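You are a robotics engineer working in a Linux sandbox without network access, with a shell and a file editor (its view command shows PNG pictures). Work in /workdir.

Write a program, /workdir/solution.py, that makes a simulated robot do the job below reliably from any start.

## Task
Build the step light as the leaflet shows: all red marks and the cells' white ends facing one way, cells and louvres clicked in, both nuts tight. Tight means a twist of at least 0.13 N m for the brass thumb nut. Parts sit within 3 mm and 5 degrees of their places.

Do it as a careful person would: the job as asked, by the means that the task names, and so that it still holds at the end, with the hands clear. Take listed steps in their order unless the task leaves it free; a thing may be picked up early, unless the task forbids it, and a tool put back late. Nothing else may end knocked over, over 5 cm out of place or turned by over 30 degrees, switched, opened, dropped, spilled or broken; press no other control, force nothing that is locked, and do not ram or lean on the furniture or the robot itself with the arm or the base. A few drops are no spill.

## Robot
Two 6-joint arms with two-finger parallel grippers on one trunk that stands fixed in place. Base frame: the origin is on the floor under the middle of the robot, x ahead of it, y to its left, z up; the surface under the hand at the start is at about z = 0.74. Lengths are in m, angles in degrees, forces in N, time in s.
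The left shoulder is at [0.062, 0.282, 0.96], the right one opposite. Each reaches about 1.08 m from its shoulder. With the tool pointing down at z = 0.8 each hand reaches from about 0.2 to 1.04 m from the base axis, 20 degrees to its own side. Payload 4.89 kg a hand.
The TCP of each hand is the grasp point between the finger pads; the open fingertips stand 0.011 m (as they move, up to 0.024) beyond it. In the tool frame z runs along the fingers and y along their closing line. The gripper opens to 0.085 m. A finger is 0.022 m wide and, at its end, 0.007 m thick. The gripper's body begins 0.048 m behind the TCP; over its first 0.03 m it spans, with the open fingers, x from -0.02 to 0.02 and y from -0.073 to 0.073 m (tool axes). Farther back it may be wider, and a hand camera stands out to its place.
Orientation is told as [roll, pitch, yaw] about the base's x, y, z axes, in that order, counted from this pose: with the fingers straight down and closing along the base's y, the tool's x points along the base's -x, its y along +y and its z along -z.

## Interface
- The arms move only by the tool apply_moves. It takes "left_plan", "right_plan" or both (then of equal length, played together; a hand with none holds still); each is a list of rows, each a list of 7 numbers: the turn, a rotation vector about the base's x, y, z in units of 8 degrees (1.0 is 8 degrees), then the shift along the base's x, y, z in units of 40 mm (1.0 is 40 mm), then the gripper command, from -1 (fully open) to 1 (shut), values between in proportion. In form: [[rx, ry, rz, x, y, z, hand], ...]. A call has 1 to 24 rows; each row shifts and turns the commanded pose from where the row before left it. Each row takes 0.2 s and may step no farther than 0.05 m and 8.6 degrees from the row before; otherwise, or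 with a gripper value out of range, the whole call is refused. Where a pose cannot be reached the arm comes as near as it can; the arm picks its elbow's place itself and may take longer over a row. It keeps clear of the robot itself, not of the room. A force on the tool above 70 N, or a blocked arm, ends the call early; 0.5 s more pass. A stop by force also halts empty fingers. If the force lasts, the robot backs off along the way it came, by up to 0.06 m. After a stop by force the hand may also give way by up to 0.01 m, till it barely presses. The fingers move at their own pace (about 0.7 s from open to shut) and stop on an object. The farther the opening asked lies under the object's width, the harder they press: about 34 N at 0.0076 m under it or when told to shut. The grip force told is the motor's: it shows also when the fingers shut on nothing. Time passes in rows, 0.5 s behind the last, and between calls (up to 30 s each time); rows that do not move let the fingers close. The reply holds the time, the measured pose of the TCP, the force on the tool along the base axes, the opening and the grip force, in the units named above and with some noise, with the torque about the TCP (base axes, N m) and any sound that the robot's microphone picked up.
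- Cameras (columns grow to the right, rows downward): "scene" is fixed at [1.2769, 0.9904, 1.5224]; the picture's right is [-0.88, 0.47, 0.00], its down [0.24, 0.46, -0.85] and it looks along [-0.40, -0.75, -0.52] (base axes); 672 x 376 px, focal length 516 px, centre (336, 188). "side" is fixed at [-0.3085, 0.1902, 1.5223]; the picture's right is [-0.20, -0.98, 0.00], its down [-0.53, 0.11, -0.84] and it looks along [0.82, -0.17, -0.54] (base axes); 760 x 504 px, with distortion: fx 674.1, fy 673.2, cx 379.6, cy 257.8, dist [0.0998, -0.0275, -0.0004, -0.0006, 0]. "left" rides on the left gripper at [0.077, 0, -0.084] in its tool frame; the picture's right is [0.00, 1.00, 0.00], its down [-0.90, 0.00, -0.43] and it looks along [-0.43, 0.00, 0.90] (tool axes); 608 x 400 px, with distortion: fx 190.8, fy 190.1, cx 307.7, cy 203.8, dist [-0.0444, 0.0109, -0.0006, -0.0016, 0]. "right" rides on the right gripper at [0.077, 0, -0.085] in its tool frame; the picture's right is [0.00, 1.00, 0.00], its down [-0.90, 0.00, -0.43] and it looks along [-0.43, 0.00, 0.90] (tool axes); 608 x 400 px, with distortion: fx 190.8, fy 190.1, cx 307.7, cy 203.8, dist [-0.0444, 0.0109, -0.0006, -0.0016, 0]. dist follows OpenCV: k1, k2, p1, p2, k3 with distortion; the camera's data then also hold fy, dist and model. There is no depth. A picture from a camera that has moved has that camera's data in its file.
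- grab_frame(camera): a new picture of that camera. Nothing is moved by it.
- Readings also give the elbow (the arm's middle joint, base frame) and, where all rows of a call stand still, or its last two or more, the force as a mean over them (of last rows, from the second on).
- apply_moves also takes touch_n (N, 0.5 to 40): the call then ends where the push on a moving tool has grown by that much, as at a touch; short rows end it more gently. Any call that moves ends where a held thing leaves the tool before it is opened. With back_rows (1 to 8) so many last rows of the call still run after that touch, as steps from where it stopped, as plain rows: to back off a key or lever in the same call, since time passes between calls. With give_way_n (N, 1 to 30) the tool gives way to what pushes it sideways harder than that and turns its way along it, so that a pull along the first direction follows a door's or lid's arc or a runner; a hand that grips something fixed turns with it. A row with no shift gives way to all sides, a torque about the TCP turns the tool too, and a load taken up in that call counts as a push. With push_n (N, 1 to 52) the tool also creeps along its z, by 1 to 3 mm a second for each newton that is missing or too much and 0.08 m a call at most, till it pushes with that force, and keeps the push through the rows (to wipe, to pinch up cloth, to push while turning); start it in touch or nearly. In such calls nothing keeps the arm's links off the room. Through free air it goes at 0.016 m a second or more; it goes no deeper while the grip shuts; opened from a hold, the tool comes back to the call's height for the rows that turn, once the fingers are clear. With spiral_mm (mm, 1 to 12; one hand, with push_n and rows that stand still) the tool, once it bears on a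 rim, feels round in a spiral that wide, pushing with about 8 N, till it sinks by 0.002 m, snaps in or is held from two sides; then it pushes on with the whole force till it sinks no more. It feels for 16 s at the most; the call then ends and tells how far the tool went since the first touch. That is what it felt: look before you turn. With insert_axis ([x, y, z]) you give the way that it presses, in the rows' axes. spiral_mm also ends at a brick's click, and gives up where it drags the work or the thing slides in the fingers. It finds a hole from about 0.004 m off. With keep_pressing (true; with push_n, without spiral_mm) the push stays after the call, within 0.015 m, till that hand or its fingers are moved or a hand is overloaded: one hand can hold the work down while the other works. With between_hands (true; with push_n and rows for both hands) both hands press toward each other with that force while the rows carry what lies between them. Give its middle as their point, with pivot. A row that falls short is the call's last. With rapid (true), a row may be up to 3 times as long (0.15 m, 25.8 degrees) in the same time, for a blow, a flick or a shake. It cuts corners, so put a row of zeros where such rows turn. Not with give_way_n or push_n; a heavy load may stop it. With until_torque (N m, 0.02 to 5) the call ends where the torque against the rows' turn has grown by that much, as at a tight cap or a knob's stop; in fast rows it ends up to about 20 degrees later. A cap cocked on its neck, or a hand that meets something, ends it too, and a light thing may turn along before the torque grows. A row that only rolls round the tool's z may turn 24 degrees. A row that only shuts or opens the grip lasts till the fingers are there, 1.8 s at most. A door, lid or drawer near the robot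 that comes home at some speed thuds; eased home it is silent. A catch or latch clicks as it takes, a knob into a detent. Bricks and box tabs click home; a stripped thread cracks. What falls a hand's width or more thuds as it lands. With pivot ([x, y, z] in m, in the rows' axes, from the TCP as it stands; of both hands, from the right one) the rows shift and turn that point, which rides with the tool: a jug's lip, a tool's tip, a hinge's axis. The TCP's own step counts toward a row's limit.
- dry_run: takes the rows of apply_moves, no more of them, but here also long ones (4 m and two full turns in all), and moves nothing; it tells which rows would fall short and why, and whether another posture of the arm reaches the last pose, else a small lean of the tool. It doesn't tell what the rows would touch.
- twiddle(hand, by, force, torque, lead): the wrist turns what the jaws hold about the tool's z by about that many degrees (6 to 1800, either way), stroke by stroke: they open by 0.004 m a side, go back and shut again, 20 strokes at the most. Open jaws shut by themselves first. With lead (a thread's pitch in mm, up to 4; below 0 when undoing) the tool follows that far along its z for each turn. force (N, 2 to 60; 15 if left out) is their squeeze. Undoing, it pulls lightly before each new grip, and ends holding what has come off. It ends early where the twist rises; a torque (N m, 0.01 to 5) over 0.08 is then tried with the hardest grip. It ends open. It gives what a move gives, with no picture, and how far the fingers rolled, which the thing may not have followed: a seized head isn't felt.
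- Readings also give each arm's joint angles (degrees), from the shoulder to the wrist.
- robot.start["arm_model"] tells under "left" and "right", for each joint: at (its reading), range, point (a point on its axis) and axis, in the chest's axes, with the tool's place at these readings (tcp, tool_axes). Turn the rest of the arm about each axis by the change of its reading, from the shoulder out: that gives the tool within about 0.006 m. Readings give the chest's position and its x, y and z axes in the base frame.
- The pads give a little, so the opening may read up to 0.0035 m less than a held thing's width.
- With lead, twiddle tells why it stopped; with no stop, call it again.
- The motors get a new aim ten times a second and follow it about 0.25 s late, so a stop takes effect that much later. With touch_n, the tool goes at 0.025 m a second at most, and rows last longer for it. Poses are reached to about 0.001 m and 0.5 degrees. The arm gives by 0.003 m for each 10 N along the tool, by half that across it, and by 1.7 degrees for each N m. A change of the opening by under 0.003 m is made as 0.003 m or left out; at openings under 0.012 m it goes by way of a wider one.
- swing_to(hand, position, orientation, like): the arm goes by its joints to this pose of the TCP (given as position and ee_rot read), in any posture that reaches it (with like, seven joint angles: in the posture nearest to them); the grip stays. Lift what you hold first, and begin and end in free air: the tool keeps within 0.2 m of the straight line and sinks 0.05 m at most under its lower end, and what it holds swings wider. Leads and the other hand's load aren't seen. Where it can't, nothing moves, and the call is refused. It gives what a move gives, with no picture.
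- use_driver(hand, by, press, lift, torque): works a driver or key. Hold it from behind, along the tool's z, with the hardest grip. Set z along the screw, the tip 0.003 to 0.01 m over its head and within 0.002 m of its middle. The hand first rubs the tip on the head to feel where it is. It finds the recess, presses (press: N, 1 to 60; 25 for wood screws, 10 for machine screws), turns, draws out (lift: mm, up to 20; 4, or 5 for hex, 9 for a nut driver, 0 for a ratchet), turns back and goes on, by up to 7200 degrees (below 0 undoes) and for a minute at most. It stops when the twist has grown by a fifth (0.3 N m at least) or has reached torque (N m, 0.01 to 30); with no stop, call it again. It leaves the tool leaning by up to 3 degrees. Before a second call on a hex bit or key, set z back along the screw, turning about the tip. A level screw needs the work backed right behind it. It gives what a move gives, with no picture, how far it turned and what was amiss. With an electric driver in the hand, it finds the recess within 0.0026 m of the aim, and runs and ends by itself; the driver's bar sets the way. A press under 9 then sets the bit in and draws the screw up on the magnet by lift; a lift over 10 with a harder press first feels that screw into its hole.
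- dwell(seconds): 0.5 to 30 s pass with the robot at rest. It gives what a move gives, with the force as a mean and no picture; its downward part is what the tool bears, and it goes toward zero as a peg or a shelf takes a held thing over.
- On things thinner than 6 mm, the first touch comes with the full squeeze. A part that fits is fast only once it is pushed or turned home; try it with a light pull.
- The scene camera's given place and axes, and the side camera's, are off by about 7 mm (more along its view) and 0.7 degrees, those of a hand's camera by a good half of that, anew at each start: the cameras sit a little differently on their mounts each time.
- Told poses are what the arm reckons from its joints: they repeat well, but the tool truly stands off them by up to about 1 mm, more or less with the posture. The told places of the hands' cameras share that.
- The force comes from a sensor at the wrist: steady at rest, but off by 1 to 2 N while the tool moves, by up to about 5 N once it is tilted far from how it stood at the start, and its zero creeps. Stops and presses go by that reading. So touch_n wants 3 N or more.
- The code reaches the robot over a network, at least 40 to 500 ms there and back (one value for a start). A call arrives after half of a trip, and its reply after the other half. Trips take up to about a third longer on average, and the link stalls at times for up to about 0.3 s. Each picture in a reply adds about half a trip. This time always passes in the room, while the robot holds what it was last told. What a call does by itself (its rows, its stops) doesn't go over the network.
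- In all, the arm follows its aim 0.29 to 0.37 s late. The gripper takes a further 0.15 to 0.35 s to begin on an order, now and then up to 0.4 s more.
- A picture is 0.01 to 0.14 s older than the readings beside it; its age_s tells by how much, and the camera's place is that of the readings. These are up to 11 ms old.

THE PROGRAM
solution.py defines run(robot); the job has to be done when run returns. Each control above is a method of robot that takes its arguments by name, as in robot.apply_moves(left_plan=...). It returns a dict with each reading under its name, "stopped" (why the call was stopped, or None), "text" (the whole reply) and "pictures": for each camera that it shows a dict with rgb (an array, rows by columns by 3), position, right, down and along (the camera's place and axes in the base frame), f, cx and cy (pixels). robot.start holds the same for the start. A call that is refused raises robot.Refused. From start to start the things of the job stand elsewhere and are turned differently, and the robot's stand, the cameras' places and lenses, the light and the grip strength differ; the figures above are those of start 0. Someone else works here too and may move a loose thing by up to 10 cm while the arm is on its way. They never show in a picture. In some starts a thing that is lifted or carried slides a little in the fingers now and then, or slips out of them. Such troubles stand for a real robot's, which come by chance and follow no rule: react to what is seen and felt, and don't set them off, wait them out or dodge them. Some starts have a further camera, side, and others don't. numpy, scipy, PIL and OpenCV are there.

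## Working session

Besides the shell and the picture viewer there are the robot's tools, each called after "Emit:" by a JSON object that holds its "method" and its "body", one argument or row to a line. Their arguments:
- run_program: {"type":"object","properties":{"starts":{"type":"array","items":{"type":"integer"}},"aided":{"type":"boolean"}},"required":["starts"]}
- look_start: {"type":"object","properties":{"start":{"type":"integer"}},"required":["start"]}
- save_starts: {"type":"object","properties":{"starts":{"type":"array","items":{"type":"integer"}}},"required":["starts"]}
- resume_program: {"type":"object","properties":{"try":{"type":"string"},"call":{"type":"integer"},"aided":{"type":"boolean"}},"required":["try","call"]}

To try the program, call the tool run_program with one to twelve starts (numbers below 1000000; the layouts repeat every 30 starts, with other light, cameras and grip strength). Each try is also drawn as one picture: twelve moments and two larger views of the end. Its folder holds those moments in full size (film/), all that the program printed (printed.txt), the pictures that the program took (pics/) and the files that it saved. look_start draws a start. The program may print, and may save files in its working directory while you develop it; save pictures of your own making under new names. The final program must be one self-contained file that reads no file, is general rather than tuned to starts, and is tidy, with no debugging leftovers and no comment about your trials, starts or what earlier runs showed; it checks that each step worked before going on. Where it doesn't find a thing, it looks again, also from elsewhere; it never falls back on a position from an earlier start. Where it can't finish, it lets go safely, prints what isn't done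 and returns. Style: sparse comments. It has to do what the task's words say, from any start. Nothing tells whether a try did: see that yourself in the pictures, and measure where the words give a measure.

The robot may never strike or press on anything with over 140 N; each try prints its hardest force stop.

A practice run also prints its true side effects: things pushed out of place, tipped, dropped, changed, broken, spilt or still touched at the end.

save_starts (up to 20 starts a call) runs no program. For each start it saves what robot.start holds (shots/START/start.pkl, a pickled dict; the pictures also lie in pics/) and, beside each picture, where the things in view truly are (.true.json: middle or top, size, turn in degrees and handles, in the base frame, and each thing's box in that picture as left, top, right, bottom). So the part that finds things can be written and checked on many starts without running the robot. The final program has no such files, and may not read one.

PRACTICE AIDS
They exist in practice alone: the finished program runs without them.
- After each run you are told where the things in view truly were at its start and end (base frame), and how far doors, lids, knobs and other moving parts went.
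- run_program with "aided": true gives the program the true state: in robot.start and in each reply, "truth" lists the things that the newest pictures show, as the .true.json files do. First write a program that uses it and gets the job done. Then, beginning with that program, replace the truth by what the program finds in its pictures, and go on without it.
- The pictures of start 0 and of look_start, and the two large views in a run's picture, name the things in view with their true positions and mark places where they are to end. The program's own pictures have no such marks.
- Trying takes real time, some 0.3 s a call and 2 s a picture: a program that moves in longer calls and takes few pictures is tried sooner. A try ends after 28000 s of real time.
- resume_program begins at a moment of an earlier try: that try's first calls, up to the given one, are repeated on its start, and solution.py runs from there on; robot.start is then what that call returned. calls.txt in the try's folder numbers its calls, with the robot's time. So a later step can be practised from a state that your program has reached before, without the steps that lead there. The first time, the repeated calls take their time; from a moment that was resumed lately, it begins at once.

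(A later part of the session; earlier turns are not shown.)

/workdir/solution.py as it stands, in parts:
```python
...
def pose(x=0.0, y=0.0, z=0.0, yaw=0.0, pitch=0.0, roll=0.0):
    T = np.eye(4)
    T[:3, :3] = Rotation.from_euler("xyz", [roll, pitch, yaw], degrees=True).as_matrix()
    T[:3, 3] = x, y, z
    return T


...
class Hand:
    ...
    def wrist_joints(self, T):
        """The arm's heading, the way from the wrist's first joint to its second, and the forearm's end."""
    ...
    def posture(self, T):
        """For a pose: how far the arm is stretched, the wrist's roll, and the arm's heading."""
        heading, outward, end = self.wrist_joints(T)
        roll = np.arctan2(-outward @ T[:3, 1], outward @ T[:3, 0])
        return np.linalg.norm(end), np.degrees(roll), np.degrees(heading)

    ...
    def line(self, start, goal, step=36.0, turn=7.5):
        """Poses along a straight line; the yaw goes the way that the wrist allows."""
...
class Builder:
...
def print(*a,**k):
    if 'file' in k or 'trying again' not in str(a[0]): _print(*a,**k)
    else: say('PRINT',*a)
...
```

```bash
cd /workdir && cat src/60_table.py
```

```text
class Slot:
    """A part's place in the housing's frame.

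    The part may first touch at mouth above its seat; stopped lower than inside, it has found its way in.
    """

    def __init__(self, kind, x, z, mouth, inside, clicks=False):
        self.kind, self.pose, self.mouth, self.inside, self.clicks = kind, pose(x, 0, z), mouth, inside, clicks


SLOTS = ([Slot(CELL, x, 8.0, 16, 17.5, clicks=True) for x in (-57, 0, 57)]
         + [Slot(BOARD, 0, 24.1, 20, 4), Slot(REFLECTOR, 0, 27.3, 17, 5), Slot(LENS, 0, 37.3, 7, 4), Slot(COVER, 0, 18.0, 14, 2.5)]
         + [Slot(LOUVRE, x, 48.0, 5, 2.8, clicks=True) for x in (-54, -18, 18, 54)]
         + [Slot(NUT, x, 48.0, 10, 7.7) for x in (-101, 101)])
BARE = Slot(RIM, 0, 0, 0, 0)


class Thing:
    def __init__(self, kind, T):
        self.kind, self.pose, self.in_hand = kind, T, None
        self.lost = self.strayed = self.shaken = self.doubted = False
        self.misses = []

    def on_rails(self):
        return self.kind.lies_at > 8 and abs(self.pose[2, 3] - TABLE - self.kind.lies_at) < 1.5 and tilt_of(self.pose) < 2


class Relief:
    """How high the solids stand, on a grid of 2 mm."""

    def __init__(self, solids, margin):
        self.height = np.full((1000, 750), TABLE - 1, np.float32)
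        blocks = [apply(T, corners(piece)) for T, boxes in solids for b in grown(boxes, (margin, margin, 0))
                  for piece in ([b] if T[2, 2] > 0.9999 else diced(b, 12))]
        for block in sorted(blocks, key=lambda points: points[:, 2].max()):
            cv2.fillConvexPoly(self.height, cv2.convexHull(self.cells(block)), float(block[:, 2].max()))

    @staticmethod
    def cells(points):
        return np.rint(points[:, :2] / 2 + [0, 500]).astype(np.int32).clip(0, [749, 999])

    def depth(self, points):
        """How deep the deepest of the points lies in a solid."""
        column, row = self.cells(points).T
        return (self.height[row, column] - points[:, 2]).max()

    def clear(self, points):
        return self.depth(points) < 0


class Table:
    """What is known of the table: the things on it, and the slots that are filled."""

    def __init__(self):
        self.things, self.filled, self.overview = [], [], []
        self.housing, self.play = None, np.eye(4)

    def add(self, kind, T):
        self.things.append(Thing(kind, T))
        return self.things[-1]

    def all_of(self, kind):
        return [thing for thing in self.things if thing.kind.part is kind]

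    def goal(self, slot):
        rides = slot is self.top() or slot.kind is LOUVRE
        return self.housing.pose @ (self.play if rides else np.eye(4)) @ slot.pose

    def solids(self, *without):
        standing = [thing for thing in self.things if thing not in without and thing.in_hand is None and not thing.lost]
        built = self.filled if self.housing in standing else []
        return [(thing.pose, thing.kind.boxes) for thing in standing] + [(self.goal(slot), slot.kind.boxes) for slot in built]

    def beside(self, thing):
        """The solids that may hide a part from close by."""
        return [(T, boxes) for T, boxes in self.solids(thing, *self.all_of(LEAFLET)) if apart(T, thing.pose) < 230]

    def relief(self, *without, margin=2.5):
        return Relief(self.solids(*without), margin)

    def sightings(self, kind, shots, z, centre=None, radius=380, least=0.3):
        """Where the pictures show the kind, as (likeness, pose), the surest first."""
        leaflets = [(thing.pose, LEAFLET.boxes) for thing in self.all_of(LEAFLET)]
        found = []
        for shot in shots:
            eye = shot.camera[:3, 3]
            middle = (eye + 200 * shot.camera[:3, 2])[:2] if centre is None else centre
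            found += [f for f in search(kind, [shot], middle, radius, z, 6, least) if not blocked(eye, f[1][None, :3, 3], leaflets)[0]]
        found.sort(key=lambda f: -f[0])
        merged = []
        while found:
            score, T = found[0]
            same = [f for f in found if apart(f[1], T) < 22]
            found = [f for f in found if apart(f[1], T) >= 22]
            T[:2, 3] = np.mean([U[:2, 3] for other, U in same if other > score - 0.15], axis=0)
            merged.append((score + 0.2 * sum(f[0] for f in same[1:3]), T))
        return sorted(merged, key=lambda f: -f[0])

    def free_places(self, thing):
        """Poses on the bare table with room round the part, the nearest first."""
        x, y = [g.ravel() for g in np.meshgrid(np.arange(350, 950, 25.0), np.arange(-600, 601, 25.0))]
        yaws = yaw_of(thing.pose) + np.array(sorted(range(-165, 181, 15), key=abs))
        length, width = thing.kind.size[:2] / 2 + 24
        ground = lattice(box(-length, length, -width, width, 0, 0), 18)
        bare = np.hstack([share("wood", ground, self.overview, placings(x, y, TABLE, [yaw])) for yaw in yaws]) > 0.93
        relief = self.relief(thing)
        cost = np.hypot(x - thing.pose[0, 3], y - thing.pose[1, 3])[:, None] + abs(yaws - yaws[0])
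        for i, k in sorted(np.argwhere(bare), key=lambda index: cost[tuple(index)]):
            T = pose(x[i], y[i], TABLE, yaws[k])
            if relief.clear(apply(T, ground)):
                yield T

    def slides(self, thing):
        """For each way that a part can be drawn, the shifts along it and the poses in which it would then lie."""
        T, relief, rails = thing.pose, self.relief(thing), inv(self.all_of(PLATE_REST)[0].pose)
        length, width = thing.kind.size[:2] / 2
        underside = lattice(box(-length, length, -width, width, 1.5, 1.5), 10)
        touching = max(0, relief.depth(apply(T, underside))) if tilt_of(T) > 2 else 0
        for angle in (90, 270, 0, 180, 45, 135, 225, 315):
            stops = []
            for shift in np.outer(np.arange(12, 150, 12), pose(yaw=yaw_of(T) + angle)[:3, 0]):
                U = shifted(T, *shift)
                if relief.depth(apply(U, underside)) > touching or (thing.on_rails() and (abs((rails @ U)[:2, 3]) > [25, 80]).any()):
                    break
                U = U if thing.on_rails() else levelled(U, TABLE)
                if relief.clear(apply(U, underside)):
                    stops.append((shift, U))
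            yield stops

    def measure(self, thing, shots):
        """The pose in which the pictures show a loose part near where it should be, if they do."""
        kind, T, solids = thing.kind, thing.pose, self.beside(thing)
        if thing.shaken:
            fits = [fit_askew(kind, U, shots, solids) for U in (settle(kind, shots, T)[1], T)]
        else:
            found = [U for _, U in search(kind, shots, T[:2, 3], 20, T[2, 3], least=0.3)]
            fits = [Fit(kind, kind.turned_like(U, T), shots, ON_TABLE, solids, sweep=(3, 3, 0, 0, 0, 4)) for U in found]
        fit = max(fits, key=lambda fit: fit.support, default=None)
        if not fit or fit.support < 0.4:
            return None
        return fit.pose if kind.period else fit.pose @ pose(yaw=yaw_of(T) - yaw_of(fit.pose))

    def top(self):
        """The slot of the part by which the assembly is seen best."""
        return next((slot for slot in self.filled[::-1] if slot.kind in (REFLECTOR, LENS, COVER)), BARE)

    def posts(self):
        return self.housing.pose, HOUSING.boxes[2:]

    def register(self, shots):
        """Measures where the assembly stands; returns how far off its ends may be, if it was seen where expected."""
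        top = self.top()
        above = [(self.goal(slot), grown(slot.kind.boxes, (2, 2, 0))) for slot in self.filled if slot.pose[2, 3] > top.pose[2, 3] + 20]
        others = self.solids(self.housing, *self.all_of(LEAFLET))
        fit = Fit(top.kind, self.goal(top), shots, ON_TABLE, [*others, *above, self.posts()], sweep=(4, 4, 0, 0, 0, 2))
        if fit.support < 0.5:
            return np.inf
        doubt = np.linalg.norm(fit.error[[0, 1, 5]] * [1, 1, np.radians(100)])
        if doubt < 0.8:
            self.housing.pose = fit.pose @ inv(self.play @ top.pose)
        return doubt

    def seated(self, slot, shots):
        """Whether the pictures show the part in its slot."""
        T = self.goal(slot)
        if not slot.kind.long:
            return share(*slot.kind.looks[0], shots, T) > 0.5
        fit = Fit(slot.kind, T, shots, (3, 3, 3, 0.01, 3, 4), [self.posts()], sweep=(4, 4, 0, 0, 0, 2))
        ends = apply(inv(T) @ fit.pose, spots((-93, 93), (0,), 0))
        return fit.support > 0.5 and abs(ends[:, 2]).max() < 0.45 * slot.mouth

    def note_play(self, shots):
        """Measures from above how the part just put on lies within its play on the pins or studs."""
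        slot, self.play = self.filled[-1], np.eye(4)
        if slot.kind is not COVER:
            rim = Fit(RIM, self.housing.pose, shots, ON_TABLE, [(self.goal(slot), grown(slot.kind.boxes, 2))], sweep=(4, 4, 0, 0, 0, 2))
            if rim.support > 0.6:
                self.housing.pose = rim.pose
        if slot is self.top():
            before = self.housing.pose
            self.register(shots)
            change = untwist(inv(before) @ self.housing.pose)
            self.play = pose(*change[:2].clip(-0.6, 0.6), 0, change[5].clip(-0.35, 0.35))
            self.housing.pose = self.housing.pose @ inv(self.play)
```

```bash
cd /workdir && cat src/40_parts.py
```

```text
# Colour mixes that rise across an edge, going out of the named material.
OUT_OF_GREY, OUT_OF_GREEN, OUT_OF_RED = (1, 0, -1), (1, -1, 0), (-1, 1, 0)
OUT_OF_BLACK, OUT_OF_WHITE, OUT_OF_BRASS, INTO_HOLE = (0.4, 0.4, 0.4), (0.5, 0, -1.5), (-0.8, 0, 1.4), (-0.5, -0.5, -0.5)


def edge(a, b, outward, mix, spacing=3.0):
    """Samples along an edge; each row holds a point, the tangent, the way out and the colour mix."""
    a, b = np.array(a, float), np.array(b, float)
    length = np.linalg.norm(b - a)
    count = max(2, int(length / spacing))
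    points = a + np.outer(np.linspace(0.8 / length, 1 - 0.8 / length, count), b - a)
    return np.c_[points, np.tile(np.r_[(b - a) / length, outward, mix], (count, 1))]


def polygon(corners, z, mix, spacing=3.0):
    """The edges of a level polygon; going round it anticlockwise, the way out is to the right."""
    pairs = zip(corners, corners[1:] + corners[:1])
    return np.vstack([edge((*a, z), (*b, z), (b[1] - a[1], a[0] - b[0], 0), mix, spacing) for a, b in pairs])


def oblong(x, y):
    return [(-x, -y), (x, -y), (x, y), (-x, y)]


def hole(x, y, z, radius, mix=INTO_HOLE, count=12):
    c, s = np.cos(np.arange(count) * 2 * np.pi / count), np.sin(np.arange(count) * 2 * np.pi / count)
    zero = 0 * c
    return np.c_[x + radius * c, y + radius * s, z + zero, -s, c, zero, -c, -s, zero, np.tile(mix, (count, 1))]


def box_outline(b, eye, mix, spacing=3.0):
    """The edges of a box that lie on its silhouette."""
    rows = []
    for i, j, k in ((0, 1, 2), (1, 2, 0), (2, 0, 1)):
        for sj, sk in itertools.product((0, 1), repeat=2):
            facing = [(eye[axis] - b[s, axis]) * (2 * s - 1) > 0 for axis, s in ((j, sj), (k, sk))]
            if facing[0] != facing[1]:
                ends, outward = np.zeros((2, 3)), np.zeros(3)
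                ends[:, i], ends[:, j], ends[:, k] = b[:, i], b[sj, j], b[sk, k]
                outward[[j, k]] = 2 * sj - 1, 2 * sk - 1
                rows.append(edge(*ends, outward, mix, spacing))
    return np.vstack(rows)


def drum_outline(start, end, radius, eye, mix, spacing=2.0, ends=("cap", "cap")):
    """The silhouette of a cylinder; each end is a cap, a seam on its surface or None."""
    start, end = np.array(start, float), np.array(end, float)
    axis = (end - start) / np.linalg.norm(end - start)
    towards = eye - start - axis * ((eye - start) @ axis)
    distance = max(np.linalg.norm(towards), 1e-6)
    towards, rows = towards / distance, [np.zeros((0, 12))]
    across = np.cross(axis, towards)
    limit = np.arccos(min(1, radius / distance))
    if distance > radius:
        for s in (-1, 1):
            out = np.cos(limit) * towards + s * np.sin(limit) * across
            rows.append(edge(start + radius * out, end + radius * out, out, mix, spacing))
    for centre, way, style in ((start, -axis, ends[0]), (end, axis, ends[1])):
        for angle in np.arange(-np.pi, np.pi, spacing / radius):
            out = np.cos(angle) * towards + np.sin(angle) * across
            if style == "seam" and abs(angle) < limit - 0.3:
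                rows.append(np.r_[centre + radius * out, np.cross(axis, out), way, mix])
            elif style == "cap" and (abs(angle) < limit) != ((eye - centre) @ way > 0):
                rows.append(np.r_[centre + radius * out, np.cross(axis, out), out + way, mix])
    return np.vstack(rows)


def housing_edges(eye):
    rows = box_outline(box(-112, 112, -29, 29, 0, 18), eye, OUT_OF_GREY)
    return rows[(rows[:, 0] < 91) | ((rows[:, 0] > 111.5) & (abs(rows[:, 1]) < 25))]


def rim_edges(eye):
    rows = housing_edges(eye)
    return rows[rows[:, 2] > 17.9]


def cover_edges(eye):
    s = np.sign(eye[0])
    return np.vstack([polygon(oblong(111.6, 28.6), 30, OUT_OF_GREY), hole(100.9 * s, 0, 30, 3.7, OUT_OF_GREY),
                      edge((70 * s, -14, 30), (70 * s, 14, 30), (-s, 0, 0), OUT_OF_GREY),
                      polygon([(74, -10.3), (86.8, 0), (74, 10.3)], 30, OUT_OF_RED)])


def overturned_cover_edges(eye):
    return np.vstack([box_outline(box(-112, 112, -29, 29, 5, 35), eye, OUT_OF_GREY), polygon(oblong(70, 14)[::-1], 6.5, OUT_OF_GREY)])


def plate_edges(thickness, mix):
    return lambda eye: box_outline(box(-93, 93, -18, 18, 0, thickness), eye, mix)


def reflector_edges(eye):
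    return polygon(oblong(93, 18), 10, OUT_OF_WHITE)


def cell_edges(eye):
    return np.vstack([drum_outline((-25, 0, 7), (10.5, 0, 7), 7, eye, OUT_OF_GREEN, 1.5, ("cap", "seam")),
                      drum_outline((10.5, 0, 7), (23.3, 0, 7), 7, eye, OUT_OF_GREY, 1.5, (None, "cap"))])


def louvre_edges(eye, upright=True):
    rows = box_outline(box(-10, 10, -27, 27, 0, 10.5), eye, OUT_OF_BLACK, 1.5)
    rows = rows[(abs(rows[:, 1]) > 17) | (upright & (rows[:, 0] < -9) & (rows[:, 2] > 10))]
    return np.vstack([rows, hole(0, -21.5, 10.5, 2.6), hole(0, 21.5, 10.5, 2.6)])


def standing_louvre_edges(eye):
    rows = box_outline(box(-5.25, 5.25, -27, 27, 0, 20), eye, OUT_OF_BLACK, 1.5)
    return rows[abs(rows[:, 1]) > 17]


def nut_edges(eye):
    return np.vstack([drum_outline((0, 0, 0), (0, 0, 12), 10.8, eye, OUT_OF_BRASS, 1.5), hole(0, 0, 12, 3.2)])


def standing_nut_edges(eye):
    return drum_outline((-6, 0, 11), (6, 0, 11), 10.8, eye, OUT_OF_BRASS, 1.5)


def spots(xs, ys, z):
    return np.array([(x, y, z) for x in xs for y in ys], float)


def fence(x, y, z, along=7, across=2):
    """Spots round an oblong."""
    return np.vstack([spots(np.linspace(-x + 6, x - 6, along), (-y, y), z),
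                      spots((-x, x), np.linspace(-y / 2, y / 2, across), z)])


class Grip:
    """How a part is held: its width there, the fingertips' height over its underside, and how much higher will do."""

    def __init__(self, width, tips, leeway, shifts=(0,), lean=0, yaws=(0, 180)):
        self.width, self.tips, self.leeway, self.shifts, self.lean, self.yaws = width, tips, leeway, shifts, lean, yaws


class Kind:
    """A kind of thing. Its looks are groups of spots with the material that they show (or with "-", don't).

    Its hints are rings of spots with the least share of a material; they tell where to search.
    It is put into the assembly with the first of its grips.
    """

    def __init__(self, name, size, looks=(), edges=None, grips=(), boxes=None, hints=None, period=360, lies_at=0.0, rolls=False):
        self.name, self.size, self.looks, self.edges, self.grips = name, np.array(size, float), looks, edges, grips
        self.period, self.lies_at, self.rolls, self.long = period, lies_at, rolls, size[0] > 100
        self.boxes = boxes or [box(-size[0] / 2, size[0] / 2, -size[1] / 2, size[1] / 2, 0, size[2])]
        self.hints = hints or [(name, circle(min(size[:2]) / 2.5, points[0, 2]), 0.34) for name, points in looks[:1]]
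        self.part, self.aspects, self.back = self, [self], None

    def add_aspect(self, size, looks, edges, grips, tip=0, **more):
        """Adds a way that the part may lie after a fall. A small part is righted by tipping it so far about its y."""
        aspect = Kind(self.name, size, looks, edges, grips, period=180, **more)
        aspect.part = self
        aspect.tipped = pose(z=abs(pose(pitch=tip)[2, :3]) @ aspect.size / 2, pitch=tip) @ pose(z=-size[2] / 2)
        self.aspects.append(aspect)

    def add_back(self, features):
        """Adds a plate's other side, which is plain where its face has features."""
        self.back, self.features = copy.copy(self), features

    def turns(self, T):
        """The poses in which the part looks the same."""
        return [T @ pose(yaw=yaw) for yaw in range(0, 360, self.period or 30)]

    def turned_like(self, T, other):
        return max(self.turns(T), key=lambda U: U[:3, 0] @ other[:3, 0])


def plate(name, thickness, material, edges, tips, leeway):
    looks = [(material, np.vstack([fence(88, 14, thickness, 9), spots((-72, -36, 0, 36, 72), (0,), thickness)])),
             ("-" + material, spots(np.linspace(-80, 80, 7), (-25, 25), thickness / 2)),
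             ("-" + material, spots((-100, 100), (-10, 0, 10), thickness / 2)),
             (material, spots((-80, 80), (-10, 0, 10), thickness))]
    grips = [Grip(36, tips, leeway, shifts=(0, -20, 20, -36, 36), lean=20), Grip(36, tips, leeway, shifts=(-58, 58))]
    return Kind(name, (186, 36, thickness), looks, edges, grips, period=180, lies_at=10.0)


CLEARING = ("wood", circle(70, 0, 16), 0.27)
HOUSING = Kind("housing", (224, 58, 18),
               [("-wood", fence(108, 25, 14, 11)), ("wood", spots(np.linspace(-100, 100, 9), (-38, 38), 9)),
                ("wood", spots((-122, 122), (-20, -10, 10, 20), 9)), ("grey", spots(np.linspace(-100, 80, 7), (-25, 25), 14)),
                ("red", np.vstack([spots((100,), (-20, -13, 13, 20), 4), spots((98, 106), (-27.5, 27.5), 18)]))],
               housing_edges, [Grip(58, 4, 5, shifts=(0, -20, 20))],
               boxes=[box(-112, 112, -29, 29, 0, 18), box(-92, 92, -10, 10, 0, 23)]
               + [box(s * x0, s * x1, -r, r, 0, z) for s in (-1, 1) for x0, x1, r, z in ((84, 107, 5.5, 44), (98, 104, 3, 58))],
               hints=[("-wood", circle(23, 14), 0.34), CLEARING])
RIM = Kind("rim", HOUSING.size, edges=rim_edges, boxes=HOUSING.boxes)
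COVER = Kind("cover", (224, 58, 30),
             [("grey", np.vstack([fence(107, 23, 30, 11), spots((-90, -80, 93), (-12, 12), 30)])),
              ("-grey", np.vstack([spots(np.linspace(-100, 100, 7), (-35, 35), 30), spots((-118, 118), (-15, 15), 30)])),
              ("-grey", spots((-36, 0, 36), (-9, 0, 9), 27)), ("red", spots((77, 80), (-2.5, 2.5), 30))],
             cover_edges, [Grip(58, 14, 7, shifts=(0, -15, 15, -30, 30), lean=15)],
             hints=[("grey", circle(23, 30), 0.34), CLEARING])
BOARD = plate("board", 2.0, "green", plate_edges(2, OUT_OF_GREEN), -5.0, 6.7)
REFLECTOR = plate("reflector", 10.0, "white", reflector_edges, -4.0, 10)
LENS = plate("lens", 6.0, "blue", plate_edges(6, OUT_OF_GREY), -2.5, 6)
CELL = Kind("cell", (50, 14, 14),
            [("green", spots(np.linspace(-21, 8, 5), (-3.5, 0, 3.5), 9)), ("grey", spots((15, 18, 21), (-3, 0, 3), 9)),
             ("-green", fence(31, 11.5, 7, 6)), ("-grey", spots((15, 21), (-12, 12), 7))],
            cell_edges, [Grip(14, 2.5, 3), Grip(49, 2.5, 4, shifts=(0, -7, 7), yaws=(90, 270))], lies_at=6.0, rolls=True)
LOUVRE = Kind("louvre", (20, 54, 10.5),
              [("black", np.vstack([spots((-6, -1), (-22, -11, 0, 11, 22), 9), spots((6,), (-22, 22), 9)])),
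               ("wood", np.vstack([spots((-17, 17), (-22, -8, 8, 22), 5), spots((-5, 5), (-34, 34), 5)])),
               ("red", spots((7.5,), (-11, -4, 4, 11), 4))],
              louvre_edges, [Grip(54, 2.0, 4), Grip(20, 1.5, 5, shifts=(-21, 21), yaws=(90, 270))])
NUT = Kind("nut", (22, 22, 12), [("brass", circle(7, 10)), ("-brass", circle(16.5, 6, 10)), ("wood", circle(21, 6, 10))],
           nut_edges, [Grip(22, 2.5, 4)], period=0)

BOARD.add_back(spots((-54, -18, 18, 54), (0,), 2))
COVER.add_aspect((224, 58, 35),
                 [("grey", np.vstack([fence(100, 21, 15, 11), spots((-90, -80, 80, 90), (-12, 12), 8)])),
                  ("-grey", np.vstack([spots(np.linspace(-100, 100, 7), (-35, 35), 35), spots((-118, 118), (-15, 15), 35)])),
                  ("wood", spots((-36, 0, 36), (-6, 0, 6), 6)), ("-red", spots((-80, -77, 77, 80), (-2.5, 2.5), 30))],
                 overturned_cover_edges, [Grip(58, 19, 7, shifts=(0, -15, 15, -30, 30), lean=15)], hints=COVER.hints)
LOUVRE.add_aspect(LOUVRE.size,
                  [("black", spots((-6, 0, 6), (-22, -11, 0, 11, 22), 7)), LOUVRE.looks[1],
                   ("-red", spots((-7.5, 7.5), (-11, -4, 4, 11), 4))],
                  functools.partial(louvre_edges, upright=False), [Grip(54, 1.5, 4, (0, -4, 4), 50), LOUVRE.grips[1]], tip=80)
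LOUVRE.add_aspect((10.5, 54, 20),
                  [("black", np.vstack([spots((-2.5, 2.5), (-24, -20, 20, 24), z) for z in (2, 18)])),
                   ("wood", np.vstack([spots((-14, 14), (-22, -8, 8, 22), 10), spots((0,), (-37, 37), 10)])),
                   ("-wood", spots((0,), (-12, -6, 0, 6, 12), 10))],
                  standing_louvre_edges, [Grip(54, 6, 5, (0, -4, 4), 35), Grip(10.5, 6, 6, (-21, 21), yaws=(90, 270))], tip=60)
NUT.add_aspect((12, 22, 22), [("brass", np.vstack([spots((-3, 3), (-6, 0, 6), z) for z in (5, 17)])),
                              ("-brass", fence(14, 17, 11, 2)), ("wood", circle(24, 11, 10))],
               standing_nut_edges, [Grip(22, 3, 4, (0, -4, 4), 35), Grip(12, 6, 6, yaws=(90, 270))], tip=60, rolls=True)

CELL_REST = Kind("cell rest", (70, 120, 4))
PLATE_REST = Kind("plate rest", (130, 195, 10), boxes=[box(-65, 65, -97, 97, 0, 3)] + [box(x - 4, x + 4, -97, 97, 0, 9.5) for x in (-58, 58)])

# The leaflet's frame lies in the middle of its foot, with y towards where it leans.
LEAFLET_RUN, LEAFLET_TOP = 193.0, 265.0
SLOPE = np.array([0, LEAFLET_RUN, LEAFLET_TOP]) / LEAFLET_TOP


def on_leaflet(xs, heights):
    return np.array([(x, 0, 0) + z * SLOPE for x in xs for z in heights])


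LEAFLET = Kind("leaflet", (420, LEAFLET_RUN, LEAFLET_TOP),
               [("paper", on_leaflet(np.linspace(-195, 195, 9), (7,))), ("wood", spots(np.linspace(-195, 195, 9), (-12,), 0)),
                ("paper", on_leaflet((-200, 200), (15, 45, 90, 150, 210))), ("-paper", on_leaflet((-224, 224), (8, 25, 45))),
                ("wood", on_leaflet((-224, 224), (4, 15))), ("-wood", on_leaflet((-140, 0, 140), (40, 100, 160, 220)))],
               boxes=[box(-215, 215, z * SLOPE[1] - 3, LEAFLET_RUN + 10, z, z + 15) for z in np.arange(0, LEAFLET_TOP, 15)],
               hints=[("paper", circle(14, 7), 0.15), ("wood", circle(14, 0), 0.2)])
```

```bash
cd /workdir; sed -n 60,140p devlog.py
```

```text
    if isinstance(a,Way): return f'{a.hand.name} cost {a.cost:.1f} hold {brief(a.hold)}'
    if isinstance(a,np.ndarray) and a.shape==(4,4): return str(brief(a))
    if isinstance(a,list): return ' '.join(_show(b) for b in a if isinstance(b,Thing))
    return '' if callable(a) else str(a)[:40]
def _wrap(name):
    f=getattr(Builder,name)
    def g(self,*a):
        say(name.upper(),*map(_show,a))
        if name=='find_again': QUIET.append(1)
        try: r=f(self,*a)
        except Trouble as t:
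            say('TROUBLE in',name,t); raise
        finally: QUIET.clear()
        if name=='lower': say(' lower ->',r,untwist(inv(a[1])@a[0].at))
        elif name=='find_again': say(' found',_show(a[0]))
        elif name=='tune': say(' tuned',a[0].calibrated,untwist(a[0].lens_fix),*map(_show,a[1]))
        elif r is not None: say(' ',name,'->',_show(r))
        return r
    setattr(Builder,name,g)
for _n in ('fill','tip','turn_over','put_back','pick','relay','slide','set_down','find_again','lower','tighten','tune','discover','check_neighbours'): _wrap(_n)
_trim=Hand.trim
def trim(self,goal):
    _trim(self,goal); say(' trimmed',untwist(inv(self.at)@goal))
Hand.trim=trim
_share=share
def share(m,p,s,T):
    r=_share(m,p,s,T)
    if T.ndim==2 and not QUIET: say(' shows',m,'%.2f'%r)
    return r
_askew=search_askew
def search_askew(k,s,*a):
    r=_askew(k,s,*a); say(' askew',[x.index for x in s],*['%.2f %s'%(f[0],brief(f[1])) for f in r[:1]]); return r
_seated=Table.seated
def seated(t,a,b):
    r=_seated(t,a,b); say(' seated',r); return r
Table.seated=seated
_np=Table.note_play
def note_play(t,s):
    _np(t,s); say(' play',untwist(t.play)[[0,1,5]])
Table.note_play=note_play
_register=Table.register
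def register(t,s):
    r=_register(t,s); say(' doubt %.2f'%r); return r
Table.register=register
def spied(job):
    def run(robot):
        s=Spy(robot)
        try: job(s)
        except Exception:
            say(traceback.format_exc()); print(traceback.format_exc()[-600:])
        finally:
            pickle.dump(s.shots,open('log.pkl','wb')); pickle.dump(FITS,open('fits.pkl','wb'))
    return run
```

```bash
cd /workdir && cat build.py && cat > xdry.py <<'E'
def run(robot):
    b=Builder(robot)
    f=open('dry.txt','w')
    first=True
    for hand in b.hands[::-1]:
        def test(T):
            nonlocal first
            path=hand.line(hand.aim,T,100,20)
            chain=[hand.aim]+path
            rows=[]
            for A,B in zip(chain,chain[1:]):
                turn=Rotation.from_matrix(B[:3,:3]@A[:3,:3].T).as_rotvec(degrees=True)
                rows.append([*map(float,turn/8),*map(float,(B[:3,3]-A[:3,3])/40),-1])
            try: r=robot.dry_run(**{hand.name+'_plan':rows})
            except robot.Refused as e: return 'REF '+str(e)[:100]
            if first: print(r); first=False
            return r['text'].replace('\n',' | ')[:260]
        s=hand.side
        def info(T):
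            h,o,e=hand.wrist_joints(T); n=np.array([-np.sin(h),np.cos(h),0])
            return 'head %.0f fold %.2f roll %.0f stretch %.0f endz %.0f'%(-s*np.degrees(h),-s*n@T[:3,2],hand.posture(T)[1],hand.posture(T)[0],e[2]+960)
        for x,y in ((400,0),(350,100),(300,100),(300,200),(400,300),(250,100),(250,-100),(200,-400),(250,-420),(300,-420),(200,-600),(100,-750)):
            for z in (780,900):
                T=pose(x,-s*y,z); T=pose(x,-s*y,z,hand.posture(T)[2])
                print(hand.name,x,y,z,info(T),test(T),file=f,flush=True)
        if s>0: break
        for lean in (45,65,80):
          for d in (0,45,90,135,180,-135,-90,-45):
            for roll in (0,90,180-15,-90):
                T=pose(600,s*200,850); h=hand.posture(T)[2]
                T=pose(600,s*200,850,h+d)@pose(pitch=lean)@pose(yaw=-d+roll)
                print(hand.name,'lean',lean,d,roll,info(T),test(T),file=f,flush=True)
E
python3 build.py xdry && tail -5 solution.py
```

```text
import glob,sys
s=''.join(open(f).read() for f in sorted(glob.glob('src/*.py')))
open('core.py','w').write(s)
for n in sys.argv[1:]: s+='\n\n'+open(n+'.py').read()
open('solution.py','w').write(s)
          for d in (0,45,90,135,180,-135,-90,-45):
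            for roll in (0,90,180-15,-90):
                T=pose(600,s*200,850); h=hand.posture(T)[2]
                T=pose(600,s*200,850,h+d)@pose(pitch=lean)@pose(yaw=-d+roll)
                print(hand.name,'lean',lean,d,roll,info(T),test(T),file=f,flush=True)
```

Emit:
{"method": "run_program", "body": {
  "starts": [17]
}}

```text
start 17: the program ran to its end; ended at 40 s after 144 calls; force stops 0; side effects: none; picture: runs/021_start17/film.png
truly, at the start (base frame, m): step light housing middle [0.648, 0.128, 0.769], turned -86.0 degrees; green lamp board middle [0.855, 0.341, 0.751], turned -156.0 degrees; white reflector middle [0.884, 0.275, 0.755], turned -156.0 degrees; blue lens middle [0.913, 0.209, 0.753], turned -156.0 degrees; step light cover middle [0.861, -0.018, 0.757], turned -66.0 degrees; green cell middle [0.639, -0.123, 0.753], turned -134.0 degrees; green cell middle [0.67, -0.152, 0.753], turned -134.0 degrees; green cell middle [0.7, -0.181, 0.753], turned -134.0 degrees; brass thumb nut middle [0.675, -0.319, 0.746], turned 48.0 degrees; brass thumb nut middle [0.468, -0.164, 0.746], turned -107.0 degrees; black louvre middle [0.586, -0.02, 0.745], turned -38.0 degrees; black louvre middle [0.723, -0.051, 0.745], turned 66.0 degrees; black louvre middle [0.548, -0.123, 0.745], turned -155.0 degrees; black louvre middle [0.529, 0.0, 0.745], turned 158.0 degrees; cell rest middle [0.669, -0.151, 0.746], turned -134.0 degrees; parts rest middle [0.884, 0.275, 0.745], turned -156.0 degrees
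truly, at the end (base frame, m): step light housing middle [0.648, 0.128, 0.769], turned -86.0 degrees; green lamp board middle [0.855, 0.341, 0.751], turned -156.0 degrees; white reflector middle [0.884, 0.275, 0.755], turned -156.0 degrees; blue lens middle [0.913, 0.209, 0.753], turned -156.0 degrees; step light cover middle [0.861, -0.018, 0.757], turned -66.0 degrees; green cell middle [0.639, -0.123, 0.753], turned -134.0 degrees; green cell middle [0.67, -0.152, 0.753], turned -134.0 degrees; green cell middle [0.7, -0.181, 0.753], turned -134.0 degrees; brass thumb nut middle [0.675, -0.319, 0.746], turned 48.0 degrees; brass thumb nut middle [0.468, -0.164, 0.746], turned -107.0 degrees; black louvre middle [0.586, -0.02, 0.745], turned -38.0 degrees; black louvre middle [0.723, -0.051, 0.745], turned 66.0 degrees; black louvre middle [0.548, -0.123, 0.745], turned -155.0 degrees; black louvre middle [0.529, 0.0, 0.745], turned 158.0 degrees; cell rest middle [0.669, -0.151, 0.746], turned -134.0 degrees; parts rest middle [0.884, 0.275, 0.745], turned -156.0 degrees
{'stopped': None, 'text': 'every row is in reach', 'every row is in reach': '', 'pictures': {}}
```

```bash
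cd /workdir && cut -c1-250 runs/021_start17/dry.txt | sed 's/every row is in reach/ok/' | head -36; echo; grep -v "every row is in" runs/021_start17/dry.txt | tail -n +10 | cut -c1-210 | head -70
```

```text
right 400 0 780 head 37 fold 0.00 roll 0 stretch 428 endz 1022 ok
right 400 0 900 head 37 fold 0.00 roll 0 stretch 461 endz 1142 ok
right 350 100 780 head 48 fold 0.00 roll 0 stretch 484 endz 1022 ok
right 350 100 900 head 48 fold 0.00 roll 0 stretch 513 endz 1142 ok
right 300 100 780 head 52 fold 0.00 roll -0 stretch 461 endz 1022 ok
right 300 100 900 head 52 fold 0.00 roll -0 stretch 492 endz 1142 ok
right 300 200 780 head 57 fold 0.00 roll -0 stretch 554 endz 1022 ok
right 300 200 900 head 57 fold 0.00 roll -0 stretch 580 endz 1142 ok
right 400 300 780 head 55 fold 0.00 roll 0 stretch 688 endz 1022 ok
right 400 300 900 head 55 fold 0.00 roll 0 stretch 708 endz 1142 ok
right 250 100 780 head 56 fold 0.00 roll -0 stretch 441 endz 1022 ok
right 250 100 900 head 56 fold 0.00 roll -0 stretch 473 endz 1142 ok
right 250 -100 780 head 38 fold 0.00 roll -0 stretch 255 endz 1022 ok
right 250 -100 900 head 38 fold 0.00 roll -0 stretch 307 endz 1142 ok
right 200 -400 780 head -64 fold 0.00 roll -0 stretch 83 endz 1022 right hand would fall short: row 6, 7 (row 6: the arm would meet the robot's body; short by 0.069 m and 8.0 degrees; no clear posture reaches the last pose from here)
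right 200 -400 900 head -64 fold 0.00 roll -0 stretch 190 endz 1142 right hand would fall short: row 5, 6 (row 5: the arm would meet the robot's body; short by 0.019 m and 2.0 degrees; no clear posture reaches the last pose from here; it does with th
right 250 -420 780 head -45 fold 0.00 roll -0 stretch 71 endz 1022 right hand would fall short: row 6, 7 (row 6: the arm would meet the robot's body; short by 0.035 m and 3.0 degrees; no clear posture reaches the last pose from here; it does with the
right 250 -420 900 head -45 fold 0.00 roll -0 stretch 185 endz 1142 right hand would fall short: row 6 (row 6: the arm would meet the robot's body; short by 0.03 m and 3.0 degrees; no clear posture reaches the last pose from here; it does with the to
right 300 -420 780 head -34 fold 0.00 roll -0 stretch 117 endz 1022 right hand would fall short: row 6 (row 6: the arm would meet the robot's body; short by 0.033 m and 2.0 degrees; no clear posture reaches the last pose from here; it does with the t
right 300 -420 900 head -34 fold 0.00 roll -0 stretch 207 endz 1142 ok
right 200 -600 780 head -88 fold 0.00 roll -0 stretch 105 endz 1022 right hand would fall short: row 7, 8 (row 7: the arm would meet the robot's body; short by 0.064 m and 9.0 degrees; no clear posture reaches the last pose from here; it does with th
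right 200 -600 900 head -88 fold 0.00 roll -0 stretch 201 endz 1142 ok
right 100 -750 780 head -107 fold 0.00 roll -0 stretch 213 endz 1022 ok
right 100 -750 900 head -107 fold 0.00 roll -0 stretch 274 endz 1142 ok
right lean 45 0 0 head 9 fold -0.00 roll -0 stretch 681 endz 1092 ok
right lean 45 0 90 head 9 fold -0.00 roll 90 stretch 681 endz 1092 ok
right lean 45 0 165 head 9 fold -0.00 roll 165 stretch 681 endz 1092 ok
right lean 45 0 -90 head 9 fold -0.00 roll -90 stretch 681 endz 1092 ok
right lean 45 45 0 head 19 fold 0.41 roll -18 stretch 656 endz 1084 ok
right lean 45 45 90 head 19 fold 0.41 roll 72 stretch 656 endz 1084 ok
right lean 45 45 165 head 19 fold 0.41 roll 147 stretch 656 endz 1084 ok
right lean 45 45 -90 head 19 fold 0.41 roll -108 stretch 656 endz 1084 ok
right lean 45 90 0 head 25 fold 0.68 roll -22 stretch 541 endz 1048 ok
right lean 45 90 90 head 25 fold 0.68 roll 68 stretch 541 endz 1048 ok
right lean 45 90 165 head 25 fold 0.68 roll 143 stretch 541 endz 1048 ok
right lean 45 90 -90 head 25 fold 0.68 roll -112 stretch 541 endz 1048 ok

right lean 80 90 165 head 31 fold 0.91 roll 98 stretch 623 endz 982 right hand would fall short: row 11 (row 11: the arm would meet the robot's body; short by 0.005 m and 4.0 degrees; no clear posture reaches t
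right lean 80 90 -90 head 31 fold 0.91 roll -157 stretch 623 endz 982 right hand would fall short: row 5, 6, 7 (row 5: the arm would meet the robot's body; short by 0.003 m and 2.0 degrees; another posture of t
right lean 80 135 90 head 31 fold 0.90 roll 113 stretch 469 endz 801 right hand would fall short: row 7, 8 (row 7: the arm would meet the robot's body; short by 0.009 m and 6.0 degrees; no clear posture reaches
right lean 80 135 -90 head 31 fold 0.90 roll -67 stretch 469 endz 801 right hand would fall short: row 7 (row 7: the arm would meet the robot's body; short by 0.006 m and 3.0 degrees; no clear posture reaches t
left 200 -400 780 head -63 fold 0.00 roll 0 stretch 83 endz 1022 left hand would fall short: row 6, 7 (row 6: the arm would meet the robot's body; short by 0.072 m and 8.0 degrees; no clear posture reaches the 
left 200 -400 900 head -63 fold 0.00 roll 0 stretch 190 endz 1142 left hand would fall short: row 5, 6 (row 5: the arm would meet the robot's body; short by 0.02 m and 3.0 degrees; no clear posture reaches the 
left 250 -420 780 head -45 fold 0.00 roll 0 stretch 71 endz 1022 left hand would fall short: row 5, 6 (row 5: the arm would meet the robot's body; short by 0.028 m and 3.0 degrees; no clear posture reaches the 
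left 250 -420 900 head -45 fold 0.00 roll 0 stretch 185 endz 1142 left hand would fall short: row 6 (row 6: the arm would meet the robot's body; short by 0.028 m and 3.0 degrees; no clear posture reaches the la
left 300 -420 780 head -34 fold 0.00 roll -0 stretch 117 endz 1022 left hand would fall short: row 6 (row 6: the arm would meet the robot's body; short by 0.031 m and 2.0 degrees; no clear posture reaches the l
left 200 -600 780 head -88 fold 0.00 roll 0 stretch 105 endz 1022 left hand would fall short: row 6, 7 (row 6: the arm would meet the robot's body; short by 0.05 m and 7.0 degrees; no clear posture reaches the 
```

```bash
cd /workdir && grep "lean" runs/021_start17/dry.txt | grep "^right lean" | awk '{ok=($0 ~ /every row/)?"ok":"NO"; print $3,$4,$5,"fold",$9,"roll",$11,"endz",$15,ok}' | sort -k5,5gr | head -36
```

```text
80 90 -90 fold 0.91 roll -157 endz 982 NO
80 90 0 fold 0.91 roll -67 endz 982 NO
80 90 165 fold 0.91 roll 98 endz 982 NO
80 90 90 fold 0.91 roll 23 endz 982 ok
80 135 -90 fold 0.90 roll -67 endz 801 NO
80 135 0 fold 0.90 roll 23 endz 801 ok
80 135 165 fold 0.90 roll -172 endz 801 ok
80 135 90 fold 0.90 roll 113 endz 801 NO
65 90 -90 fold 0.85 roll -131 endz 1012 ok
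65 90 0 fold 0.85 roll -41 endz 1012 NO
65 90 165 fold 0.85 roll 124 endz 1012 ok
65 90 90 fold 0.85 roll 49 endz 1012 ok
65 135 -90 fold 0.82 roll -87 endz 885 ok
65 135 0 fold 0.82 roll 3 endz 885 ok
65 135 165 fold 0.82 roll 168 endz 885 NO
65 135 90 fold 0.82 roll 93 endz 885 ok
45 90 -90 fold 0.68 roll -112 endz 1048 ok
45 90 0 fold 0.68 roll -22 endz 1048 ok
45 90 165 fold 0.68 roll 143 endz 1048 ok
45 90 90 fold 0.68 roll 68 endz 1048 ok
45 135 -90 fold 0.61 roll -95 endz 976 ok
45 135 0 fold 0.61 roll -5 endz 976 ok
45 135 165 fold 0.61 roll 160 endz 976 ok
45 135 90 fold 0.61 roll 85 endz 976 ok
80 45 -90 fold 0.53 roll -129 endz 990 ok
80 45 0 fold 0.53 roll -39 endz 990 ok
80 45 165 fold 0.53 roll 126 endz 990 ok
80 45 90 fold 0.53 roll 51 endz 990 ok
65 45 -90 fold 0.50 roll -120 endz 1040 ok
65 45 0 fold 0.50 roll -30 endz 1040 ok
65 45 165 fold 0.50 roll 135 endz 1040 ok
65 45 90 fold 0.50 roll 60 endz 1040 ok
45 45 -90 fold 0.41 roll -108 endz 1084 ok
45 45 0 fold 0.41 roll -18 endz 1084 ok
45 45 165 fold 0.41 roll 147 endz 1084 ok
45 45 90 fold 0.41 roll 72 endz 1084 ok
```

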